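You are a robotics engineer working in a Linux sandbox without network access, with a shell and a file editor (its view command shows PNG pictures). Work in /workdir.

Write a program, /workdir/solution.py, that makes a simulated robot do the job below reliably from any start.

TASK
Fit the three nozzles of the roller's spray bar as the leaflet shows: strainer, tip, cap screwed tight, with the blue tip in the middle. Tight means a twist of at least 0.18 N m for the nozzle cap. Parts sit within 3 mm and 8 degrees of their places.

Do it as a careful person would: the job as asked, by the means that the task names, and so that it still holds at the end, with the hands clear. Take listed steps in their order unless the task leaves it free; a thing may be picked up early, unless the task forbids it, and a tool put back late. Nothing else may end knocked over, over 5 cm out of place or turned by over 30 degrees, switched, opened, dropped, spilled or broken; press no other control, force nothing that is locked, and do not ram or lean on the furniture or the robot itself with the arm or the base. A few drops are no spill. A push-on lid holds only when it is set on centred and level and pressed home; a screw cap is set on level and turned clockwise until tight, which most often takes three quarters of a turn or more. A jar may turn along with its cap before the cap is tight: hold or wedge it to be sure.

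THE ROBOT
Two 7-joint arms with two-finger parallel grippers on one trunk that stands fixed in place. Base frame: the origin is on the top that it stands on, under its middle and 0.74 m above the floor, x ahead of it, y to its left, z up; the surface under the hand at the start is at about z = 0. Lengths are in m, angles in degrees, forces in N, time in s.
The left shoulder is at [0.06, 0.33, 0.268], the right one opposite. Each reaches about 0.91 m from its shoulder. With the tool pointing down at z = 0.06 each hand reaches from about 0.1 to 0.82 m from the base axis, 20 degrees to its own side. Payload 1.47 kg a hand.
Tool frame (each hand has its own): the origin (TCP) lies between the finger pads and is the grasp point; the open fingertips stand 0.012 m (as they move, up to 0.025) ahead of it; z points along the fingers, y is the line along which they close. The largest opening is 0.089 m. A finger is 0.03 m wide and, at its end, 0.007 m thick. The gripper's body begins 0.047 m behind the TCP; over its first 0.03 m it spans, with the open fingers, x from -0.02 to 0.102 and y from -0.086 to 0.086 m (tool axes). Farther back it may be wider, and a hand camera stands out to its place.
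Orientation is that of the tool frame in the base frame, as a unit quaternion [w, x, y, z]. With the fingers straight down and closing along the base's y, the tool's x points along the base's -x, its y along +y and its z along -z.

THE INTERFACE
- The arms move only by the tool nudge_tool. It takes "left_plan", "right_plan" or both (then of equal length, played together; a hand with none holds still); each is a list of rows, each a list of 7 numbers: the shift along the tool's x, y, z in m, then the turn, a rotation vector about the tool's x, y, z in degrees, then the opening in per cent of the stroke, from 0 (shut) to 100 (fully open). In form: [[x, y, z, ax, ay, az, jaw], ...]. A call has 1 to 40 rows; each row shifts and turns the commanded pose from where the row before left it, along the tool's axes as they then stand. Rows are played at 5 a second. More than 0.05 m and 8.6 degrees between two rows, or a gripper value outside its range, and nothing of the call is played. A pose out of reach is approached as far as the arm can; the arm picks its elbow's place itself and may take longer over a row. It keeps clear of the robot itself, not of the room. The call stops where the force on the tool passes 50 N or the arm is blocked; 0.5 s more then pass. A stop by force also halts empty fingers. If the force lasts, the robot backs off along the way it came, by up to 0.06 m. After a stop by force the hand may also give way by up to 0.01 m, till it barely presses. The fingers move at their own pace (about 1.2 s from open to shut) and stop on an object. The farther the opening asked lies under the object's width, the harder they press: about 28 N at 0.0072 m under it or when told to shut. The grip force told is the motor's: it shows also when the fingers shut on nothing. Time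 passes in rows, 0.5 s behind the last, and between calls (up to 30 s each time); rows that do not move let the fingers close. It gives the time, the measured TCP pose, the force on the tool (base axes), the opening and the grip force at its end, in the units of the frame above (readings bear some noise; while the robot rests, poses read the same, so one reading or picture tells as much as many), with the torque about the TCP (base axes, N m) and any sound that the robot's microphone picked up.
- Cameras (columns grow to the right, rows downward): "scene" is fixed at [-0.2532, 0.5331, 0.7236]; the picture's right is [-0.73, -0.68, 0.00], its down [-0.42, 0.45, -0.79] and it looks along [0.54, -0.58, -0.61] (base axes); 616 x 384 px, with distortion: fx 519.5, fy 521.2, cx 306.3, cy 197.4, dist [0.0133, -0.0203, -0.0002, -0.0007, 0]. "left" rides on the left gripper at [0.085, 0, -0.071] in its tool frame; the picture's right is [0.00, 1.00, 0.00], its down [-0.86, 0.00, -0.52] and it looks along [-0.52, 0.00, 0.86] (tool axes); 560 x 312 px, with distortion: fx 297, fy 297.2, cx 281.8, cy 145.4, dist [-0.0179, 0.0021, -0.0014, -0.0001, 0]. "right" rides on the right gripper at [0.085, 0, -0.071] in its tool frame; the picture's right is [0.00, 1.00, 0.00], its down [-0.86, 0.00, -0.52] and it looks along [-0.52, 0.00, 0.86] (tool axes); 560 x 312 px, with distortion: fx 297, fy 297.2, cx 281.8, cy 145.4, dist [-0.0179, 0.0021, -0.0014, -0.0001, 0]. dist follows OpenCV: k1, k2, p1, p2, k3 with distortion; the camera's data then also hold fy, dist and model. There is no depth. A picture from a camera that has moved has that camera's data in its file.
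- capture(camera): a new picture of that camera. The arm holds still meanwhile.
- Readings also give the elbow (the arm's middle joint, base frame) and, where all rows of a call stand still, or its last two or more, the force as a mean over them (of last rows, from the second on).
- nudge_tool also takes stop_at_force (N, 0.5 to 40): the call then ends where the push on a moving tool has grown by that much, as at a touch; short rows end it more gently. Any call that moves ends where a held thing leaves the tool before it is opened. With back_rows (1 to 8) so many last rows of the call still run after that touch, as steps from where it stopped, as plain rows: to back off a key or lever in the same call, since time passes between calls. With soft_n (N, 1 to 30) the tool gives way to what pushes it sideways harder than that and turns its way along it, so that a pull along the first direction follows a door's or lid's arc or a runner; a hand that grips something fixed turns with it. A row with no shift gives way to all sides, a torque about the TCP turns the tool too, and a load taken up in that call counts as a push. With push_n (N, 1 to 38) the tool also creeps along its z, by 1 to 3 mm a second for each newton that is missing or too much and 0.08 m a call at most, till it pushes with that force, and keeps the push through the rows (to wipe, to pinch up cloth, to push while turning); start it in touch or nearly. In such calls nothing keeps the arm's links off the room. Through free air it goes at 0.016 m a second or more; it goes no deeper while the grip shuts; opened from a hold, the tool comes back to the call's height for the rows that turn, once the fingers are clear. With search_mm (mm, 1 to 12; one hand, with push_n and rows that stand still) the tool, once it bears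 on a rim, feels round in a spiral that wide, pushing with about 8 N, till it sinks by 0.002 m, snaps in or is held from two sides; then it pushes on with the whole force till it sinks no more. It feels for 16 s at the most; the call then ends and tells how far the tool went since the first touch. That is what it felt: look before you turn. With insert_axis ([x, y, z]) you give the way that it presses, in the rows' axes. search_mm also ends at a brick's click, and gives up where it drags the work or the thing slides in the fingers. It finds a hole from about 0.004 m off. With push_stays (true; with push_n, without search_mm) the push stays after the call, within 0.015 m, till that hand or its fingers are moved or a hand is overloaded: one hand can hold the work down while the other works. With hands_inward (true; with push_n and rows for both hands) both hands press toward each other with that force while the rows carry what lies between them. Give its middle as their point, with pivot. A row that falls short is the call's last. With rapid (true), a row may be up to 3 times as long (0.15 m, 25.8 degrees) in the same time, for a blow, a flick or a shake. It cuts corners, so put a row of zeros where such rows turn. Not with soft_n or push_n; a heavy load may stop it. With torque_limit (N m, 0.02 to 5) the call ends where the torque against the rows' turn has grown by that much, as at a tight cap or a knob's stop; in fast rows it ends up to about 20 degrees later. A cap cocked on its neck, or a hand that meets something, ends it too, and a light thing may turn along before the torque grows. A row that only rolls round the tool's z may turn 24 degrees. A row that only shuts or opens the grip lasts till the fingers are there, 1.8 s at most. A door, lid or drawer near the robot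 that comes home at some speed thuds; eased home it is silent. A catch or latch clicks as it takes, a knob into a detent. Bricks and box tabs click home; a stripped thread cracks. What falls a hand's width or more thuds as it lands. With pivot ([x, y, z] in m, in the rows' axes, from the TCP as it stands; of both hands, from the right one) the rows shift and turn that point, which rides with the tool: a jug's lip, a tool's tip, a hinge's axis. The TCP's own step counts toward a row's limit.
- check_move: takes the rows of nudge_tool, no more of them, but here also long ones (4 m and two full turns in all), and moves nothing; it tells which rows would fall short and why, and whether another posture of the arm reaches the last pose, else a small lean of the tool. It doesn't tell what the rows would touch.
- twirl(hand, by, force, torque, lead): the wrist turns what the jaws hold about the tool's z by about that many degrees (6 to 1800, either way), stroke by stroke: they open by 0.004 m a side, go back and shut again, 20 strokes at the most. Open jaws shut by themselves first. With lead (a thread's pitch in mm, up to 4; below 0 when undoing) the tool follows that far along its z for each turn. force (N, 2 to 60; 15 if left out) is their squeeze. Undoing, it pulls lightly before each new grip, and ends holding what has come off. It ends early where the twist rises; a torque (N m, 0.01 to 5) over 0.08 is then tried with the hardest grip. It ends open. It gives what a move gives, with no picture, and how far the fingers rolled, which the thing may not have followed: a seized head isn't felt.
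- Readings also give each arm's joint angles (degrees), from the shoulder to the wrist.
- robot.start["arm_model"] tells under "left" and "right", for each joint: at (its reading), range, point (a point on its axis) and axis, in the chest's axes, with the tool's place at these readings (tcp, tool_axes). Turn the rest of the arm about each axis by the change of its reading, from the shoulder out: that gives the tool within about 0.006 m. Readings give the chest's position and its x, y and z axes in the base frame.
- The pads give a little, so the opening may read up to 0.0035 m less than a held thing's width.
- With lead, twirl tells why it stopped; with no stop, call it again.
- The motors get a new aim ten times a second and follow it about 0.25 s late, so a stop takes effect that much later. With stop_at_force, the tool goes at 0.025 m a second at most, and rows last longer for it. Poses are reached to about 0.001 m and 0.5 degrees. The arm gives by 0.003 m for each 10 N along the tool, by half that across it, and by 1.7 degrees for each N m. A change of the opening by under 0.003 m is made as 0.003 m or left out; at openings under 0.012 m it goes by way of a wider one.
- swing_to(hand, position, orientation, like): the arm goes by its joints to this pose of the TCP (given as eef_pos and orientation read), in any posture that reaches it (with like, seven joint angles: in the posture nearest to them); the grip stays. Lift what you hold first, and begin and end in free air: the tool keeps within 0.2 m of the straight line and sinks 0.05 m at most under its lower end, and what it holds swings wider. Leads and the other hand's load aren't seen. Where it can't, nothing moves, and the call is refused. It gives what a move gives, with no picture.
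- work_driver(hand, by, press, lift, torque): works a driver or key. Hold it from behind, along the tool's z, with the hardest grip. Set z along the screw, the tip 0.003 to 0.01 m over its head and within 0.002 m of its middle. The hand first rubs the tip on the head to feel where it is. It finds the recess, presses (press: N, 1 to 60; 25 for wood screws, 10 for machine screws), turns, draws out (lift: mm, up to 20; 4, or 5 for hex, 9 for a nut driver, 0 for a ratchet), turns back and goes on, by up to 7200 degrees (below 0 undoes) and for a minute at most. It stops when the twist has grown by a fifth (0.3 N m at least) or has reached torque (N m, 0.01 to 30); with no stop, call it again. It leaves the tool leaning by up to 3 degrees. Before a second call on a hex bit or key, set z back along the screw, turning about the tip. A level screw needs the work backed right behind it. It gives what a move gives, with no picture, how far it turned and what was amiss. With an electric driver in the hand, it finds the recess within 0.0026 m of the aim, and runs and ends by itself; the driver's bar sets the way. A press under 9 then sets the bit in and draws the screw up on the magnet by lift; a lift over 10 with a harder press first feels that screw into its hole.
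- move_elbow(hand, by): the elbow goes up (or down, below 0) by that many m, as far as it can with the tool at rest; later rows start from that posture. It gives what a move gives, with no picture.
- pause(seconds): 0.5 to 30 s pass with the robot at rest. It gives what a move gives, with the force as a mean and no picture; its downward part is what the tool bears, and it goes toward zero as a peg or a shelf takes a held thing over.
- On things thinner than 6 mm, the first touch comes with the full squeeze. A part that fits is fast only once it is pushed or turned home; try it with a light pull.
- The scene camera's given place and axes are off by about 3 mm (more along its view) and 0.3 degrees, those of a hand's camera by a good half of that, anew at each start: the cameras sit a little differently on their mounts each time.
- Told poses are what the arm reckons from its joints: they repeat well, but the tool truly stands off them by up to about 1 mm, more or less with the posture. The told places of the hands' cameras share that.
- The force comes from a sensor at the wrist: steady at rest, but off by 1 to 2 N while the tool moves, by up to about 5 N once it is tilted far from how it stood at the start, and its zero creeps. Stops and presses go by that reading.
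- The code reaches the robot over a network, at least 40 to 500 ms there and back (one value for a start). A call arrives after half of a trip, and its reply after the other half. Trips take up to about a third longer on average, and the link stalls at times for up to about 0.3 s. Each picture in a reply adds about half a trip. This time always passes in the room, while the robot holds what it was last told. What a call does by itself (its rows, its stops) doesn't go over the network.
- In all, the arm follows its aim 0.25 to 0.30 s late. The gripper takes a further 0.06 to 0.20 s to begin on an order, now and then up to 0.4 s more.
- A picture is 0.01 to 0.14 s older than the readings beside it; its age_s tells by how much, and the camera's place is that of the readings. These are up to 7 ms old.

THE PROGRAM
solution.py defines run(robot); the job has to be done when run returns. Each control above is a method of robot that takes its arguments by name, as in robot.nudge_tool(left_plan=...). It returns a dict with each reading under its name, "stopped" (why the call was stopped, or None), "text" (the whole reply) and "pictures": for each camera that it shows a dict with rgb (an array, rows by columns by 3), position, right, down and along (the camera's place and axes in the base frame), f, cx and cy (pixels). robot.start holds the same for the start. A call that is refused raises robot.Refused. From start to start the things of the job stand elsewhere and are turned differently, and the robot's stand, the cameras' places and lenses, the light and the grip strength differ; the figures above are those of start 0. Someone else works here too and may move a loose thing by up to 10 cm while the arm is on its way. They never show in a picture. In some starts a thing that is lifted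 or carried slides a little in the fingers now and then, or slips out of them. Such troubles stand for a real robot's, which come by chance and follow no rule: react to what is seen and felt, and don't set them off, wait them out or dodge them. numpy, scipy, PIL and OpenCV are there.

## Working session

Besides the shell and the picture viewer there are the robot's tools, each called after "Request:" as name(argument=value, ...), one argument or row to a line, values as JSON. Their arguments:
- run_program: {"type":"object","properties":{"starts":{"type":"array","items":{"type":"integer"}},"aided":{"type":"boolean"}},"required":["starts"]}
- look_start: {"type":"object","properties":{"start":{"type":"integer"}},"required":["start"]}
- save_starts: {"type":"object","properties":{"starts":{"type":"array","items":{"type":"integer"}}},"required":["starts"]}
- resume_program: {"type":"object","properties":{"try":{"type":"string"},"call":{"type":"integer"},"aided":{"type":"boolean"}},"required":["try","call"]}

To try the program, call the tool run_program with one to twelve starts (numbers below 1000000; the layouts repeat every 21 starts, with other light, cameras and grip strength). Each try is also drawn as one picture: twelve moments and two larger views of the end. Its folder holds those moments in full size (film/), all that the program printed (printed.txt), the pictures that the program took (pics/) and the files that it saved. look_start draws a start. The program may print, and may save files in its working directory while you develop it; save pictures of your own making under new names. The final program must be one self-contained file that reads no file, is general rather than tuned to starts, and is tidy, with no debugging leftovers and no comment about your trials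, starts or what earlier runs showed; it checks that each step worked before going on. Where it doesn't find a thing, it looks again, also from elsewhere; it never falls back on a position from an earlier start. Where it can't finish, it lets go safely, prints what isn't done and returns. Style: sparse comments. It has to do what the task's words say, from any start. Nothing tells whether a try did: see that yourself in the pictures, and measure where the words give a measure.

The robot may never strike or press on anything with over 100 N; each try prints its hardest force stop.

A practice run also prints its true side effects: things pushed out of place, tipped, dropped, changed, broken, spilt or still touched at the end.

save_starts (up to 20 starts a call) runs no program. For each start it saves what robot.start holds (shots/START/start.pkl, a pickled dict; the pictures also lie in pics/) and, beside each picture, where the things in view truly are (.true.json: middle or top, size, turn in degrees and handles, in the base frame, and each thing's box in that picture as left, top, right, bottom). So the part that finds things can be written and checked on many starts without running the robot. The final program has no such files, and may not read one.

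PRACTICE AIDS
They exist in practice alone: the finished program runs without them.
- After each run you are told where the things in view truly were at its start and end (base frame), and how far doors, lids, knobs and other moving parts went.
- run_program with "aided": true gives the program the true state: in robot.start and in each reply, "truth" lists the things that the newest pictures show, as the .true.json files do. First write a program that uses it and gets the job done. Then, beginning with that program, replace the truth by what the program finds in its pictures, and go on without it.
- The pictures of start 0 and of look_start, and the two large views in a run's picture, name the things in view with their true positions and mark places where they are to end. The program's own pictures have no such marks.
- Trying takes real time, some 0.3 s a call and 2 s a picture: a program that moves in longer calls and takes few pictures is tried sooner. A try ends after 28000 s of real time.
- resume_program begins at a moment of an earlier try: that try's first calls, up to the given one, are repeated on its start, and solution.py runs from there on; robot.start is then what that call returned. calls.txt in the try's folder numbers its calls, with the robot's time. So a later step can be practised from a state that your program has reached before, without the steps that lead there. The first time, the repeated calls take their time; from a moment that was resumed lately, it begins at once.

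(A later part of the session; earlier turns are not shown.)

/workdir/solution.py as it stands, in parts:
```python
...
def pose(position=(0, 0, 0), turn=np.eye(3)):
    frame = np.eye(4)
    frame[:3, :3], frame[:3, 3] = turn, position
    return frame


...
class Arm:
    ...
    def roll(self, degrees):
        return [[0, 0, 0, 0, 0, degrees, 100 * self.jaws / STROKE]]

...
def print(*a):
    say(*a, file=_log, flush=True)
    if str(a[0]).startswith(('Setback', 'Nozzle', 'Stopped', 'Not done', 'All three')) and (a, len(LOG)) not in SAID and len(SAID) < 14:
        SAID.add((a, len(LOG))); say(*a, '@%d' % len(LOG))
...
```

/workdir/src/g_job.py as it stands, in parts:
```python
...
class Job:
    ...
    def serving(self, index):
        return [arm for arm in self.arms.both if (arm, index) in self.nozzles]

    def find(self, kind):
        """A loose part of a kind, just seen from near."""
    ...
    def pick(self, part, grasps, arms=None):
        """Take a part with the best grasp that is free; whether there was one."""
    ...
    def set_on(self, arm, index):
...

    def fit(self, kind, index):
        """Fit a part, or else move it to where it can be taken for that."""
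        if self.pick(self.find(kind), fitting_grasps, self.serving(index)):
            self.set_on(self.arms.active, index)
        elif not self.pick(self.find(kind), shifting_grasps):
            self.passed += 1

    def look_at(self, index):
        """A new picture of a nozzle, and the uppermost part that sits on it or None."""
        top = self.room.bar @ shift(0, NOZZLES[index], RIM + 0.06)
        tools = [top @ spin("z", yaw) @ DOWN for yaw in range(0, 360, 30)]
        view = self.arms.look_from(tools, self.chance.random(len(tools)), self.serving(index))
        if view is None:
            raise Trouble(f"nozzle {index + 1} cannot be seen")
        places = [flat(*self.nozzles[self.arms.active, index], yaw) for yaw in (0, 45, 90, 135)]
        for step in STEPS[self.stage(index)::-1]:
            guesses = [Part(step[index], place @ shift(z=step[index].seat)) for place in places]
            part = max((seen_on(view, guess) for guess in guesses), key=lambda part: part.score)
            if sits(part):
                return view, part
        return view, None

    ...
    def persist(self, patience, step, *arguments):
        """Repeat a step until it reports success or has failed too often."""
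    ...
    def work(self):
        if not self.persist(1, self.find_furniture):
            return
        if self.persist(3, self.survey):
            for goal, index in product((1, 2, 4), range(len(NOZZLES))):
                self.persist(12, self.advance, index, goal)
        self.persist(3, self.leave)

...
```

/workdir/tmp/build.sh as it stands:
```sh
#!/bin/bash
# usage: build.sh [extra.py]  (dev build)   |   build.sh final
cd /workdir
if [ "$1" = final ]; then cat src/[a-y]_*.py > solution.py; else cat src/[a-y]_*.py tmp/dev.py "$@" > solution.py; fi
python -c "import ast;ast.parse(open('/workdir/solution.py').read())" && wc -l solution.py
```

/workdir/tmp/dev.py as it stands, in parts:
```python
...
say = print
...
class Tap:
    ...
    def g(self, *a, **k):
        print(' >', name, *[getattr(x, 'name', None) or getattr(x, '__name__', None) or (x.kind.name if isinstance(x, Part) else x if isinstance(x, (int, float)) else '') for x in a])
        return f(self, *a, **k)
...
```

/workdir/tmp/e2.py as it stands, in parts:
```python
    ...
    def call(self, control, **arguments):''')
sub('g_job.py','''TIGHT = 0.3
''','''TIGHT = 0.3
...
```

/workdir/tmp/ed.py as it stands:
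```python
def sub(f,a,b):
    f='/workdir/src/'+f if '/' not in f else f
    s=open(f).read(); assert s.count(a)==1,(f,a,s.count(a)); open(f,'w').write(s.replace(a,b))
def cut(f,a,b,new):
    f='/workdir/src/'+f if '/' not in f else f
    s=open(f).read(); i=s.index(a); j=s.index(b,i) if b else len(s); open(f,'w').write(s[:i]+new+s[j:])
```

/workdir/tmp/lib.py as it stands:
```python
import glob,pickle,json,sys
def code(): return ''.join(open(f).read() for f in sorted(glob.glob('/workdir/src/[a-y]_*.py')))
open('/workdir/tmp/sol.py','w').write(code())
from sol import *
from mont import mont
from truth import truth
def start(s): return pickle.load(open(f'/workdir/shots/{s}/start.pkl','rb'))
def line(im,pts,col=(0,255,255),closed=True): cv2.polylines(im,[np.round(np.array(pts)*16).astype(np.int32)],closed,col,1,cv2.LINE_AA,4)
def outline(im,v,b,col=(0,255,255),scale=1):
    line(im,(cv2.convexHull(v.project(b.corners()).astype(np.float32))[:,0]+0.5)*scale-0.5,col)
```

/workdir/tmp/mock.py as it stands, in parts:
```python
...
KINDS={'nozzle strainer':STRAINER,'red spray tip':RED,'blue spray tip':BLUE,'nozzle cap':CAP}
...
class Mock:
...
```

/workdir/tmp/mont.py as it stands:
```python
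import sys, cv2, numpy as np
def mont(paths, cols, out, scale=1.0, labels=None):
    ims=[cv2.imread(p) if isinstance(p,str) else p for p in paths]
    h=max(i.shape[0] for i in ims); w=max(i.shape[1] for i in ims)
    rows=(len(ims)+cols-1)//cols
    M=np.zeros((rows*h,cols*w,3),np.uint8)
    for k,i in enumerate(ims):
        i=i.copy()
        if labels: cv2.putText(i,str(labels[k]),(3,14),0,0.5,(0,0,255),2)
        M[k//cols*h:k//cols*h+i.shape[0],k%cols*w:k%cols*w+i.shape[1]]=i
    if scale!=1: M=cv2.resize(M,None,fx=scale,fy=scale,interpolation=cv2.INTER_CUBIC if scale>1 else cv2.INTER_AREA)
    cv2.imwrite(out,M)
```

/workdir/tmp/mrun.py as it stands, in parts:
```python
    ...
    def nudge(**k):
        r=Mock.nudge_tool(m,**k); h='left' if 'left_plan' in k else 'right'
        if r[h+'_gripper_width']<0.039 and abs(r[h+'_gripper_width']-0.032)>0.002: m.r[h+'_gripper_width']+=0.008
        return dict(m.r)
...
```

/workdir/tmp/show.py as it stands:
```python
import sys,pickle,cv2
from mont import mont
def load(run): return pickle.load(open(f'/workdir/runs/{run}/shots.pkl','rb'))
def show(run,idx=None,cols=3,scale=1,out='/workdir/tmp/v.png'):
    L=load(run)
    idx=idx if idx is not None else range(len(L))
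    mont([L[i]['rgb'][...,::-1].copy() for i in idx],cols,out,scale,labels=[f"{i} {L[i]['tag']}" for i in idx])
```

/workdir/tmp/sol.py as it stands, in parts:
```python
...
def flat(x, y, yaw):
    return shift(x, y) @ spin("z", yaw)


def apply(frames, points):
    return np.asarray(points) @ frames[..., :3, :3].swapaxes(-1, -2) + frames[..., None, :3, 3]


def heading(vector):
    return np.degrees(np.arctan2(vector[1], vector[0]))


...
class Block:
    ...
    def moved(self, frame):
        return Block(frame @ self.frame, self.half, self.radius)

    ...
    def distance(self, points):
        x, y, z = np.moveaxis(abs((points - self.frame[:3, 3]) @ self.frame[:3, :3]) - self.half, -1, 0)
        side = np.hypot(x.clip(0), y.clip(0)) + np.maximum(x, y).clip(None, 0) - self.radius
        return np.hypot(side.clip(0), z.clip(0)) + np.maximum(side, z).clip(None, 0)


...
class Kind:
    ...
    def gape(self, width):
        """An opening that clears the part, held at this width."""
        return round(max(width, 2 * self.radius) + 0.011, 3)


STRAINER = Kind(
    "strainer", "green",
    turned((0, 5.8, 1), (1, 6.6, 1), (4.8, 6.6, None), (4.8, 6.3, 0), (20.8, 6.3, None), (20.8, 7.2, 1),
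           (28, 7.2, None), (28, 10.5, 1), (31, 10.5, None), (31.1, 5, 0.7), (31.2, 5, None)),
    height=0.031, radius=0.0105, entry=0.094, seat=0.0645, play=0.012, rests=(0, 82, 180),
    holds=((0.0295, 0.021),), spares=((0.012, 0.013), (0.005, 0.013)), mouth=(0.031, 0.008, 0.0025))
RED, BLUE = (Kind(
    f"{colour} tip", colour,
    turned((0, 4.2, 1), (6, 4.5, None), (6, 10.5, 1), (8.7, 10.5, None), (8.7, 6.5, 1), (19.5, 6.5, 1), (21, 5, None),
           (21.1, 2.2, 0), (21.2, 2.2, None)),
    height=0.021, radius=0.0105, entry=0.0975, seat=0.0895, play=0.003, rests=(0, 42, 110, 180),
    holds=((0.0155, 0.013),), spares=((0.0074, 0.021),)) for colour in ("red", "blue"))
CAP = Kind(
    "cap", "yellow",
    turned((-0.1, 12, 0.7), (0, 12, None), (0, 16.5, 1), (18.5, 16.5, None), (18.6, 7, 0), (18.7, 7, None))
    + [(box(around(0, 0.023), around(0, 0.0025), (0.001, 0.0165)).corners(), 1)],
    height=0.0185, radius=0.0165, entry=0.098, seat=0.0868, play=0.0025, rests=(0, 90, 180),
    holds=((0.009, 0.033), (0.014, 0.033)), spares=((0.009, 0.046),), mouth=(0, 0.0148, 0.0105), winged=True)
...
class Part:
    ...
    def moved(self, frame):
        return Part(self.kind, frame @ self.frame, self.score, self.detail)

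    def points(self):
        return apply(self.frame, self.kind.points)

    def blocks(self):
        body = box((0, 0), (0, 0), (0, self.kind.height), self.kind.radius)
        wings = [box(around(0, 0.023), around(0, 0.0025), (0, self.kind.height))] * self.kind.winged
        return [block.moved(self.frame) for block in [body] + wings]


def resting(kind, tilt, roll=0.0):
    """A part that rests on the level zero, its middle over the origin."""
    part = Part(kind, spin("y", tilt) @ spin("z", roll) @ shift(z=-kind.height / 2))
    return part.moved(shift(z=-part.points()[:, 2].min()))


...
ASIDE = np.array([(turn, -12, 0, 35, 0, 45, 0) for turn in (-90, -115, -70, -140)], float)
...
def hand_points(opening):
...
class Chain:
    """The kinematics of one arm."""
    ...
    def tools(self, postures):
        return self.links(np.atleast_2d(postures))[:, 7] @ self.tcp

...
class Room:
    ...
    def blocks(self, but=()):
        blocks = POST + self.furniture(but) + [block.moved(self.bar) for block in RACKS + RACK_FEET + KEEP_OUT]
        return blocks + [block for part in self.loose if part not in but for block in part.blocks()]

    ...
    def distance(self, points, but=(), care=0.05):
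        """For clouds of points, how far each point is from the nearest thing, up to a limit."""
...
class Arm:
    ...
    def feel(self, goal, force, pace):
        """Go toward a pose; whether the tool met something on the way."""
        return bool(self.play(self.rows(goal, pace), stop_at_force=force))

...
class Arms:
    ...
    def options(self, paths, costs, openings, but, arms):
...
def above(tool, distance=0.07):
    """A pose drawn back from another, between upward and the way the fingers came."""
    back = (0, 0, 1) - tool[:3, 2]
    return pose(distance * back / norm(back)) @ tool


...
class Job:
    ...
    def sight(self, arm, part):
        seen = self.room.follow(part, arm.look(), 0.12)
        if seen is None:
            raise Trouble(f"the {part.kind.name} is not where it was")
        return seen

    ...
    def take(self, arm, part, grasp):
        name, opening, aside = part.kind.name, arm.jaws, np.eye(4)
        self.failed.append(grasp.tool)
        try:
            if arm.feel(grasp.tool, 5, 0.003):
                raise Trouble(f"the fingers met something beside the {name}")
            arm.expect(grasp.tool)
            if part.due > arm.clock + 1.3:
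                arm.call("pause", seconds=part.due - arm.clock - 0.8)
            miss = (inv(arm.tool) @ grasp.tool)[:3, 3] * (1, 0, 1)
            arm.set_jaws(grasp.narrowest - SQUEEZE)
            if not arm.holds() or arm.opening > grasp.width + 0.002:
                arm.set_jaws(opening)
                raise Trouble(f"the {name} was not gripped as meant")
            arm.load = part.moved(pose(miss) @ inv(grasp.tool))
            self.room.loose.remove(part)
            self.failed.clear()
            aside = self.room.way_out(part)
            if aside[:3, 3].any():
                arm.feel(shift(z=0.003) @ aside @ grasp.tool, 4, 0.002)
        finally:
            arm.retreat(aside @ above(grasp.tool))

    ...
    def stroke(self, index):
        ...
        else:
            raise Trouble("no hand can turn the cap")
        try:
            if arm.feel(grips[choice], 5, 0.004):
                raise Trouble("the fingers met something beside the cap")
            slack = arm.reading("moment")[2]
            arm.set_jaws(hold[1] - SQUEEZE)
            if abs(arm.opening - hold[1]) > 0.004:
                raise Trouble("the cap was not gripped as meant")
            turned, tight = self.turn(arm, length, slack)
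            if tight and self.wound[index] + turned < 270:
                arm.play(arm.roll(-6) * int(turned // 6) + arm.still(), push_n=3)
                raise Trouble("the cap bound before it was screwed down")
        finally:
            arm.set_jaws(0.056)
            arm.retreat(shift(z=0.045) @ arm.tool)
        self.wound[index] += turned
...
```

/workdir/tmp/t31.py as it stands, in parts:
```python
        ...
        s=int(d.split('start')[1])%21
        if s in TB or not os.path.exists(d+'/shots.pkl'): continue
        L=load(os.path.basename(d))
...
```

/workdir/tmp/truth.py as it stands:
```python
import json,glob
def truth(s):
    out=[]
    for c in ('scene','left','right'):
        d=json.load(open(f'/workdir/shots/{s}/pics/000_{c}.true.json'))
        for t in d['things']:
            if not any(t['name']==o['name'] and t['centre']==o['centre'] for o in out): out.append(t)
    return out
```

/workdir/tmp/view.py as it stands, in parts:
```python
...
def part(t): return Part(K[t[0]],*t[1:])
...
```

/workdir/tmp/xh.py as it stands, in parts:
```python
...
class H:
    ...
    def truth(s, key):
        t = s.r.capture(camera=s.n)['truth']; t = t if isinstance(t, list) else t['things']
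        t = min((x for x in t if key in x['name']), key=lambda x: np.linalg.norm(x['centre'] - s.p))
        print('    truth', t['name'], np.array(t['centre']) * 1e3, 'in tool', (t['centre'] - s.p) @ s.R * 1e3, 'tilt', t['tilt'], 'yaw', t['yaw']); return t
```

```bash
cd /workdir; grep -n -E " (302.1|338.9|389.4|500.1) s" runs/045_start212/calls.txt; grep -B2 "c145 " runs/045_start212/log.txt | cut -c1-150; grep -E "c(162|186|237) " runs/045_start212/log.txt | cut -c1-150; cat src/[a-y]_*.py > solution.py; cat >> solution.py <<'E'

def run(robot):
    s = robot.start
    for name in ("left", "right"):
        T = pose(s[name + "_eef_pos"], Rotation.from_quat(np.roll(s[name + "_orientation"], -1)).as_matrix())
        print(name, T[:3, 3], s[name + "_joint angles"])
        if T[2, 3] < 0.3:
            back = (0, 0, 1) - T[:3, 2]; d = -0.07 * back / norm(back) @ T[:3, :3]
            r = robot.check_move(**{name + "_plan": [[*map(float, d / 7), 0, 0, 0, 36]] * 7})
            print(r["text"][:700])
E
```

```text
145:145 302.1 s nudge_tool
163:163 338.9 s nudge_tool
187:187 389.4 s nudge_tool
238:238 500.1 s nudge_tool
   c144 296.5 l swing  [ 162.  -261.9  108.1] yaw 60.1 q [ 74  23   3 115  46  27  98] w 32.0 F [-0.2  0.4  0.1] Mz 0.02  
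 > take left red tip 
   c145 302.1 l nudge 24 5 [ 156.9 -271.    63.5] yaw 60.2 q [ 73  30   6 112  50  22  94] w 32.0 F [-0.4  0.3  0. ] Mz 0.04  
   c162 333.3 l swing  [ 171.7 -273.5  108.3] yaw 14.8 q [67 37  3 88 32 62 68] w 31.5 F [ 0.  -0.1 -0.6] Mz 0.0  
   c186 383.8 r swing  [ 151.6 -247.4  105.8] yaw 89.9 q [ 66 -26   2 166 -13  78 -15] w 32.0 F [-0.1  0.3 -0.3] Mz 0.03  
   c237 494.5 l swing  [ 153.2 -238.6  102.1] yaw -89.8 q [ 71  26   2 138 -23 -34   8] w 32.5 F [-0.6  0.3  0.8] Mz 0.07  
```

Request:
resume_program(
  try="045_start212",
  call=144,
  aided=true,
)

```text
start 212: the program ran to its end; ended at 297 s after 1 calls; force stops 0; side effects: none; picture: runs/046_start212/film.png
truly, at the start (base frame, m): nozzle strainer middle [0.227, 0.101, 0.02], turned -30.0 degrees; red spray tip middle [0.152, -0.278, 0.011], turned 63.0 degrees; nozzle strainer middle [0.14, 0.026, 0.016], turned -42.0 degrees; blue spray tip middle [0.298, -0.318, 0.011], turned -78.0 degrees; nozzle strainer middle [0.168, -0.124, 0.016], turned -150.0 degrees; red spray tip middle [0.267, -0.407, 0.011], turned 50.0 degrees; nozzle cap middle [0.303, 0.2, 0.009], turned -89.0 degrees; nozzle cap middle [0.281, -0.032, 0.009], turned -44.0 degrees; nozzle cap middle [0.253, -0.155, 0.009], turned -74.0 degrees; spray bar leaflet middle [0.525, -0.116, 0.133], turned -80.0 degrees; hose clips box middle [0.665, 0.42, 0.045], turned -84.0 degrees
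truly, at the end (base frame, m): red spray tip middle [0.152, -0.278, 0.011], turned 63.0 degrees; nozzle cap middle [0.281, -0.032, 0.009], turned -44.0 degrees; nozzle cap middle [0.253, -0.155, 0.009], turned -74.0 degrees; spray bar leaflet middle [0.525, -0.116, 0.133], turned -80.0 degrees
left [ 0.162  -0.2618  0.1079] [74.3, 23.1, 2.8, 114.6, 45.8, 27.0, 98.2]
left hand would fall short: row 5, 6, 7 (row 5: the arm would meet the robot's body; short by 0.008 m and 0.0 degrees; no clear posture reaches the last pose from here; it does with the tool turned by [14.0, 3.0, -5.0] degrees about the base axes)
right [ 0.0605 -0.5849  1.0735] [-85.9, -11.9, -1.6, 35.0, -3.0, 45.0, 0.7]
```

```bash
cd /workdir/tmp; cat > t34.py <<'E'
from lib import *
import re,os
S=start(0); chest=pose(S['chest position'],np.array(S['chest axes']).T)
ch={h[0]:Chain(S['arm_model'][h],chest) for h in ('left','right')}
R=[]
for f in sorted(glob.glob('/workdir/runs/0[2-9]*/log.txt')):
    L=open(f).read().split('\n')
    for i,l in enumerate(L):
        if l.startswith(' > take') and ' nudge' in L[i+1]:
            m=re.search(r' ([lr]) nudge.*?\[(.*?)\] yaw (\S+) q \[(.*?)\] w (\S+)',L[i+1])
            h=m.group(1); q=np.array(m.group(4).split(),float); T=ch[h].tools(q)[0]; T[:3,3]=np.array(m.group(2).split(),float)/1e3
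            short=any('fell short' in x for x in L[i+1:i+4])
            k=min('lr',key=lambda k:norm((T[:3,3]-ch[k].foot)[:2]))
            if norm((T[:3,3]-ch[k].foot)[:2])<0.16: R.append((short,T,ch[k].foot,f.split('/')[-2][-7:],k==h,float(m.group(5))))
R.sort(key=lambda r:not r[0])
for short,T,foot,n,own,w in R:
    P=apply(inv(T),[foot+(0,0,0.0),foot+(0,0,0.1)])
    d=lambda pts: (norm((apply(T,pts)-foot)[:,:2],axis=1).min()*1e3).round()
    print(int(short),n,int(own),w,'tcp',(T[:3,3]-foot).round(3),'az %.0f'%heading(T[:3,3]-foot),'open',d(hand_points(0.089)),'tips',d([(0,0.045,0.012),(0,-0.045,0.012)]),'kn',d([(0,0.05,-0.04),(0,-0.05,-0.04)]),'body',d([(0,0,-0.1)]),'cam',d([(0.085,0,-0.071)]))
E
python t34.py | head -40
```

```text
1 start56 0 31.5 tcp [-0.049  0.134  0.045] az 110 open 55.0 tips 101.0 kn 97.0 body 143.0 cam 189.0
1 tart212 0 32.0 tcp [0.097 0.059 0.064] az 31 open 79.0 tips 93.0 kn 119.0 body 160.0 cam 215.0
1 tart212 0 31.5 tcp [0.099 0.053 0.062] az 28 open 92.0 tips 105.0 kn 132.0 body 162.0 cam 220.0
1 tart212 1 32.0 tcp [0.092 0.07  0.072] az 37 open 64.0 tips 77.0 kn 104.0 body 164.0 cam 202.0
1 tart212 1 31.5 tcp [0.109 0.043 0.077] az 21 open 67.0 tips 80.0 kn 107.0 body 165.0 cam 205.0
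1 tart212 0 32.5 tcp [0.093 0.07  0.055] az 37 open 65.0 tips 77.0 kn 109.0 body 174.0 cam 118.0
0 _start0 0 31.9 tcp [0.01  0.156 0.036] az 86 open 62.0 tips 112.0 kn 108.0 body 156.0 cam 165.0
0 _start0 0 31.9 tcp [0.01  0.156 0.036] az 86 open 60.0 tips 112.0 kn 106.0 body 154.0 cam 162.0
0 start12 1 31.5 tcp [ 0.132 -0.085  0.04 ] az -33 open 117.0 tips 132.0 kn 155.0 body 200.0 cam 255.0
0 start15 1 32.7 tcp [0.113 0.049 0.034] az 23 open 94.0 tips 108.0 kn 134.0 body 171.0 cam 228.0
0 _start2 1 32.0 tcp [0.095 0.054 0.04 ] az 30 open 99.0 tips 112.0 kn 138.0 body 159.0 cam 218.0
0 _start8 0 31.7 tcp [0.103 0.117 0.038] az 49 open 113.0 tips 157.0 kn 167.0 body 174.0 cam 252.0
0 _start1 1 33.5 tcp [ 0.097 -0.073  0.032] az -37 open 80.0 tips 95.0 kn 119.0 body 164.0 cam 218.0
0 _start1 0 43.9 tcp [0.038 0.107 0.048] az 70 open 56.0 tips 72.0 kn 88.0 body 144.0 cam 189.0
0 _start1 0 44.5 tcp [0.046 0.1   0.037] az 66 open 57.0 tips 73.0 kn 92.0 body 146.0 cam 96.0
0 _start3 0 32.0 tcp [ 0.107 -0.111  0.05 ] az -46 open 111.0 tips 157.0 kn 168.0 body 172.0 cam 250.0
0 _start3 0 31.6 tcp [ 0.105 -0.109  0.05 ] az -46 open 109.0 tips 155.0 kn 165.0 body 170.0 cam 248.0
0 _start4 1 31.9 tcp [ 0.095 -0.05   0.042] az -28 open 96.0 tips 109.0 kn 135.0 body 157.0 cam 216.0
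0 _start4 1 31.9 tcp [ 0.094 -0.051  0.041] az -28 open 97.0 tips 110.0 kn 136.0 body 157.0 cam 216.0
0 _start5 0 43.7 tcp [0.046 0.117 0.049] az 69 open 49.0 tips 81.0 kn 84.0 body 143.0 cam 179.0
0 _start5 0 43.9 tcp [0.053 0.117 0.055] az 66 open 47.0 tips 83.0 kn 84.0 body 142.0 cam 177.0
0 _start5 0 44.4 tcp [0.049 0.117 0.05 ] az 67 open 48.0 tips 81.0 kn 84.0 body 143.0 cam 178.0
0 _start5 0 43.9 tcp [0.051 0.118 0.046] az 66 open 48.0 tips 83.0 kn 85.0 body 144.0 cam 178.0
0 _start5 0 43.9 tcp [0.052 0.117 0.036] az 66 open 46.0 tips 83.0 kn 84.0 body 142.0 cam 176.0
0 _start5 0 43.9 tcp [0.05  0.119 0.034] az 67 open 50.0 tips 83.0 kn 86.0 body 144.0 cam 179.0
0 _start9 0 44.0 tcp [0.058 0.115 0.032] az 63 open 78.0 tips 90.0 kn 122.0 body 186.0 cam 128.0
0 _start9 0 44.0 tcp [0.062 0.096 0.056] az 57 open 57.0 tips 73.0 kn 89.0 body 145.0 cam 191.0
0 _start9 0 44.0 tcp [0.062 0.096 0.056] az 57 open 57.0 tips 73.0 kn 90.0 body 146.0 cam 192.0
0 _start9 0 60.0 tcp [0.076 0.088 0.032] az 49 open 97.0 tips 111.0 kn 137.0 body 166.0 cam 224.0
0 start22 0 43.9 tcp [0.056 0.096 0.035] az 60 open 66.0 tips 81.0 kn 104.0 body 152.0 cam 87.0
0 start24 0 31.9 tcp [ 0.106 -0.112  0.05 ] az -46 open 111.0 tips 158.0 kn 168.0 body 172.0 cam 250.0
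0 start25 1 32.3 tcp [ 0.095 -0.049  0.042] az -27 open 95.0 tips 108.0 kn 134.0 body 157.0 cam 216.0
0 start27 0 31.6 tcp [0.043 0.105 0.048] az 68 open 85.0 tips 112.0 kn 131.0 body 148.0 cam 217.0
0 start27 0 44.0 tcp [0.151 0.037 0.032] az 14 open 116.0 tips 132.0 kn 147.0 body 184.0 cam 248.0
0 start28 1 32.4 tcp [ 0.079 -0.073  0.041] az -43 open 97.0 tips 109.0 kn 136.0 body 158.0 cam 217.0
0 start30 1 31.5 tcp [-0.026 -0.12   0.04 ] az -102 open 98.0 tips 112.0 kn 139.0 body 172.0 cam 230.0
0 start30 0 44.0 tcp [0.052 0.116 0.034] az 66 open 79.0 tips 114.0 kn 123.0 body 142.0 cam 218.0
0 start35 0 32.1 tcp [-0.048  0.133  0.048] az 110 open 56.0 tips 101.0 kn 97.0 body 142.0 cam 189.0
0 start35 0 32.3 tcp [-0.048  0.134  0.047] az 110 open 56.0 tips 101.0 kn 96.0 body 141.0 cam 189.0
0 start35 0 32.1 tcp [-0.048  0.134  0.046] az 110 open 55.0 tips 101.0 kn 96.0 body 142.0 cam 188.0
```

```bash
cd /workdir/tmp; python - <<'E'
from ed import *
cut('g_job.py','''    def fit(self, kind, index):''','''    def look_at(self''','''    def fit(self, kind, index):
        """Fit a part; failing that, move it to a better place, or move a neighbour that hems it in."""
        if self.pick(self.find(kind), fitting_grasps, self.serving(index)):
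            self.set_on(self.arms.active, index)
        elif not self.pick(part := self.find(kind), shifting_grasps):
            self.passed += 1
            for other in sorted(self.room.loose, key=lambda other: norm(other.middle - part.middle)):
                if 0.015 < norm(other.middle - part.middle) < 0.1 and self.pick(other, shifting_grasps):
                    break

''')
sub('g_job.py','self.persist(12, self.advance','self.persist(16, self.advance')
E
cat > t35.py <<'E'
from mock import *
import multiprocessing as mp, time
TB=pickle.load(open('layouts.pkl','rb'))
def feasible(job,p):
    for name,gr in (('fit',fitting_grasps),('shift',shifting_grasps)):
        o=list(gr(p))
        if not o: continue
        paths=np.array([[above(g.tool,d) for d in (0.07,0.03,0)] for g in o]); costs=np.array([g.cost for g in o]); op=np.array([p.kind.gape(g.width) for g in o])
        r=next(job.arms.options(paths,costs,op,[p],job.arms.both),None)
        if r is not None: return name
    return 'NONE'
def one(seed):
    rng=np.random.default_rng(seed); n=int(rng.integers(21)); m=Mock(n); job=Job(m); room=job.room; room.bar,room.leaflet=TB[n]
    for a in job.arms.both: a.rest=ASIDE[0]
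    T=[t for t in truth(n) if t['name'] in KINDS]
    while True:
        t=T[rng.integers(len(T))]; k=KINDS[t['name']]; a=rng.uniform(0,7); r=rng.uniform(0.04,0.1)
        tilt=0 if k is CAP or rng.random()<0.4 else (82 if k is STRAINER else 110)
        p=resting(k,tilt).moved(flat(t['centre'][0]+r*np.cos(a),t['centre'][1]+r*np.sin(a),rng.uniform(0,360)))
        P=p.points(); feet=min(norm((p.middle-f)[:2]) for f in (np.zeros(3),*[a.chain.foot for a in job.arms.both]))
        x=apply(inv(room.bar),[p.middle])[0]
        if min(b.distance(P).min() for b in room.blocks())>0.002 and feet>0.085 and x[0]>-0.36: break
    room.loose=[p]; t0=time.time(); f=feasible(job,p)
    return f,n,k.name,tilt,(x[:2]*1e3).round().astype(int).tolist(),round(feet*1e3),round(time.time()-t0)
if __name__=='__main__':
    R=mp.Pool(2).map(one,range(int(sys.argv[1]),int(sys.argv[2])),1)
    import collections; print(collections.Counter(r[0] for r in R))
    for r in R:
        if r[0]=='NONE': print(r)
E
export OMP_NUM_THREADS=1 OPENBLAS_NUM_THREADS=1; time timeout 560 python t35.py 0 300
```

```text
Counter({'fit': 160, 'shift': 124, 'NONE': 16})
('NONE', 8, 'strainer', 82, [9, 57], 327, 17)
('NONE', 0, 'cap', 0, [26, 87], 366, 13)
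('NONE', 13, 'cap', 0, [-11, -18], 393, 10)
('NONE', 20, 'red tip', 0, [-4, -201], 231, 11)
('NONE', 2, 'cap', 0, [-15, 86], 317, 11)
('NONE', 6, 'cap', 0, [-14, 87], 367, 11)
('NONE', 8, 'strainer', 82, [20, 2], 365, 14)
('NONE', 19, 'blue tip', 110, [6, 52], 334, 13)
('NONE', 6, 'cap', 0, [-10, 87], 370, 11)
('NONE', 4, 'cap', 0, [5, 27], 336, 9)
('NONE', 16, 'strainer', 82, [-39, 213], 259, 17)
('NONE', 15, 'cap', 0, [11, 30], 342, 10)
('NONE', 10, 'blue tip', 0, [13, 61], 354, 12)
('NONE', 4, 'cap', 0, [-12, -82], 326, 11)
('NONE', 10, 'blue tip', 110, [-18, 76], 320, 14)
('NONE', 10, 'strainer', 82, [-15, 203], 319, 17)
real	3m8.566s
user	5m51.494s
sys	0m7.448s
```

```bash
cd /workdir/tmp; cat > t36.py <<'E'
from view import *
import os
KINDS={'nozzle strainer':STRAINER,'red spray tip':RED,'blue spray tip':BLUE,'nozzle cap':CAP}
for d in sorted(glob.glob('/workdir/runs/0[3-9][4-9]_*')+glob.glob('/workdir/runs/045_*')):
    if not os.path.exists(d+'/shots.pkl'): continue
    txt=open(d+'/log.txt').read().split('\n'); L=None; pic=0
    for l in txt:
        if l.startswith('   pic '): pic=int(l.split()[1])
        if 'not gripped as meant' in l and 'cap was not' not in l or 'not where it was' in l or 'met something' in l:
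            L=L or load(os.path.basename(d)); c=L[pic]; bar=c['bar']; P=c['tool'][:3,3]
            old=[t for t in c['truth'] if t['name'] in KINDS and t['centre'][2]<0.04]
            allold=[t for k in L[:pic+1] for t in k['truth']]
            for k in L[pic+1:pic+4]:
                new=[t for t in k['truth'] if t['name'] in KINDS and t['centre'][2]<0.04 and all(norm(np.subtract(t['centre'],o['centre']))>0.005 for o in allold)]
                if new:
                    t=new[0]; o=min([o for o in old if o['name']==t['name']] or [t],key=lambda o:norm((o['centre']-P)[:2]))
                    f=lambda t:(apply(inv(bar),[t['centre']])[0,:2]*1e3).round().astype(int).tolist()
                    print(d[-11:],pic,t['name'],f(o),'->',f(t),'tilt',t['tilt'],'d',round(norm(np.subtract(t['centre'],o['centre']))*1e3)); break
E
python t36.py 2>&1 | sort -u | head -40
```

```text
034_start27 19 nozzle strainer [-245, -72] -> [-176, -142] tilt 83 d 98
035_start41 25 nozzle strainer [-73, 354] -> [-94, 403] tilt 83 d 53
035_start56 25 nozzle strainer [-150, 244] -> [-190, 313] tilt 0 d 80
036_start40 33 red spray tip [-251, -258] -> [-215, -340] tilt 111 d 89
```

```bash
cd /workdir/tmp; cat > x_hem.py <<'E'

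# test hook: a part with a neighbour has no grasp until that neighbour has been moved
_pick = Job.pick
HEM = {'n': 0, 'open': False, 'at': None}
def pick(self, part, grasps, arms=None):
    near = [o for o in self.room.loose if 0.015 < norm(o.middle - part.middle) < 0.1]
    if grasps is fitting_grasps and near and HEM['n'] < 3 and not HEM['open']:
        HEM['at'] = part.middle; HEM['n'] += 1; return False
    if HEM['at'] is not None and norm(HEM['at'] - part.middle) < 0.01:
        HEM['at'] = None; HEM['open'] = True; say('hemmed', part.kind.name, 'by', [o.kind.name for o in near]); return False
    if grasps is fitting_grasps: HEM['open'] = False
    return _pick(self, part, grasps, arms)
Job.pick = pick
E
./build.sh tmp/x_hem.py
```

```text
1636 solution.py
```

Request:
run_program(
  starts=[211,214],
  aided=true,
)

```text
start 211: the program ran to its end; ended at 1448 s after 750 calls; force stops 0; side effects: none; picture: runs/047_start211/film.png
truly, at the start (base frame, m): nozzle strainer middle [0.175, 0.009, 0.016], turned 90.0 degrees; red spray tip middle [0.588, -0.273, 0.011], turned 123.0 degrees; nozzle strainer middle [0.061, 0.136, 0.016], turned 164.0 degrees; blue spray tip middle [0.449, -0.399, 0.01], turned 112.0 degrees; nozzle strainer middle [0.331, -0.31, 0.016], turned -161.0 degrees; red spray tip middle [0.448, -0.527, 0.011], turned 134.0 degrees; nozzle cap middle [0.364, -0.233, 0.009], turned 89.0 degrees; nozzle cap middle [0.256, -0.224, 0.009], turned -159.0 degrees; nozzle cap middle [0.11, -0.235, 0.009], turned 166.0 degrees; spray bar leaflet middle [0.583, 0.001, 0.133], turned -65.0 degrees
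truly, at the end (base frame, m): red spray tip middle [0.456, -0.202, 0.1], turned 120.0 degrees; blue spray tip middle [0.374, -0.121, 0.099], turned -139.0 degrees; red spray tip middle [0.293, -0.039, 0.1], turned -124.0 degrees; nozzle cap middle [0.456, -0.201, 0.092], turned 109.0 degrees; nozzle cap middle [0.375, -0.12, 0.092], turned -166.0 degrees; nozzle cap middle [0.293, -0.039, 0.092], turned -39.0 degrees; spray bar leaflet middle [0.583, 0.001, 0.133], turned -65.0 degrees
hemmed strainer by ['cap']
hemmed strainer by ['cap']
Setback: the blue tip slid in the fingers. @44
Setback: the right hand did not get to its place: stopped (right hand): the held thing left the tool; the commanded pose is now the measured one. @53
hemmed cap by ['cap']
All three nozzles are fitted and tight. @113

start 214: the program ran to its end; ended at 1254 s after 627 calls; force stops 0; side effects: none; picture: runs/047_start214/film.png
truly, at the start (base frame, m): nozzle strainer middle [0.124, 0.158, 0.016], turned 27.0 degrees; red spray tip middle [0.153, -0.176, 0.011], turned 11.0 degrees; nozzle strainer middle [0.18, 0.094, 0.016], turned 144.0 degrees; blue spray tip middle [0.101, -0.152, 0.011], turned 103.0 degrees; nozzle strainer middle [0.301, 0.234, 0.016], turned -144.0 degrees; red spray tip middle [0.154, -0.38, 0.011], turned 166.0 degrees; nozzle cap middle [0.099, -0.063, 0.009], turned 79.0 degrees; nozzle cap middle [0.223, 0.019, 0.009], turned -40.0 degrees; nozzle cap middle [0.286, -0.105, 0.009], turned -104.0 degrees; spray bar leaflet middle [0.573, 0.049, 0.133], turned -76.0 degrees
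truly, at the end (base frame, m): red spray tip middle [0.33, -0.165, 0.1], turned 97.0 degrees; blue spray tip middle [0.33, -0.05, 0.1], turned 152.0 degrees; red spray tip middle [0.33, 0.065, 0.099], turned -61.0 degrees; nozzle cap middle [0.33, 0.065, 0.092], turned 81.0 degrees; nozzle cap middle [0.33, -0.05, 0.092], turned -69.0 degrees; nozzle cap middle [0.33, -0.165, 0.092], turned -112.0 degrees; spray bar leaflet middle [0.573, 0.049, 0.133], turned -76.0 degrees
hemmed strainer by ['strainer', 'cap']
hemmed strainer by ['red tip', 'cap']
hemmed strainer by ['red tip', 'cap']
All three nozzles are fitted and tight. @96
```

```bash
cd /workdir/tmp; cat > t37.py <<'E'
import glob,re,numpy as np,collections
P=[];S=collections.Counter()
for f in sorted(glob.glob('/workdir/runs/03[4-9]*/log.txt')+glob.glob('/workdir/runs/04[5-9]*/log.txt')):
    t=open(f).read()
    S.update(w for w in re.findall(r'crack|thud|click',t))
    if 'All three' not in t: continue
    peaks=[]
    for seg in t.split(' > stroke')[1:]:
        seg=seg.split('\n > ')[0]; m=[float(x) for x in re.findall(r'nudge.* Mz (\S+)',seg)]
        if m and max(m)>0.2: peaks.append(max(m))
    P.append(peaks)
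print(len(P),collections.Counter(map(len,P)),np.percentile(sum(P,[]),(0,5,50,95,100)),S)
E
python t37.py; cd ..; tmp/build.sh final; awk 'length>120' solution.py; grep -n "open(\|pickle\|truth\|say(" solution.py; md5sum solution.py; cp solution.py tmp/final_v2.py
```

```text
27 Counter({4: 12, 3: 7, 5: 5, 6: 3}) [0.21 0.22 0.32 0.43 0.49] Counter()
1543 solution.py
422cd167d0300d2c91e017bcb65efb8f  solution.py
```

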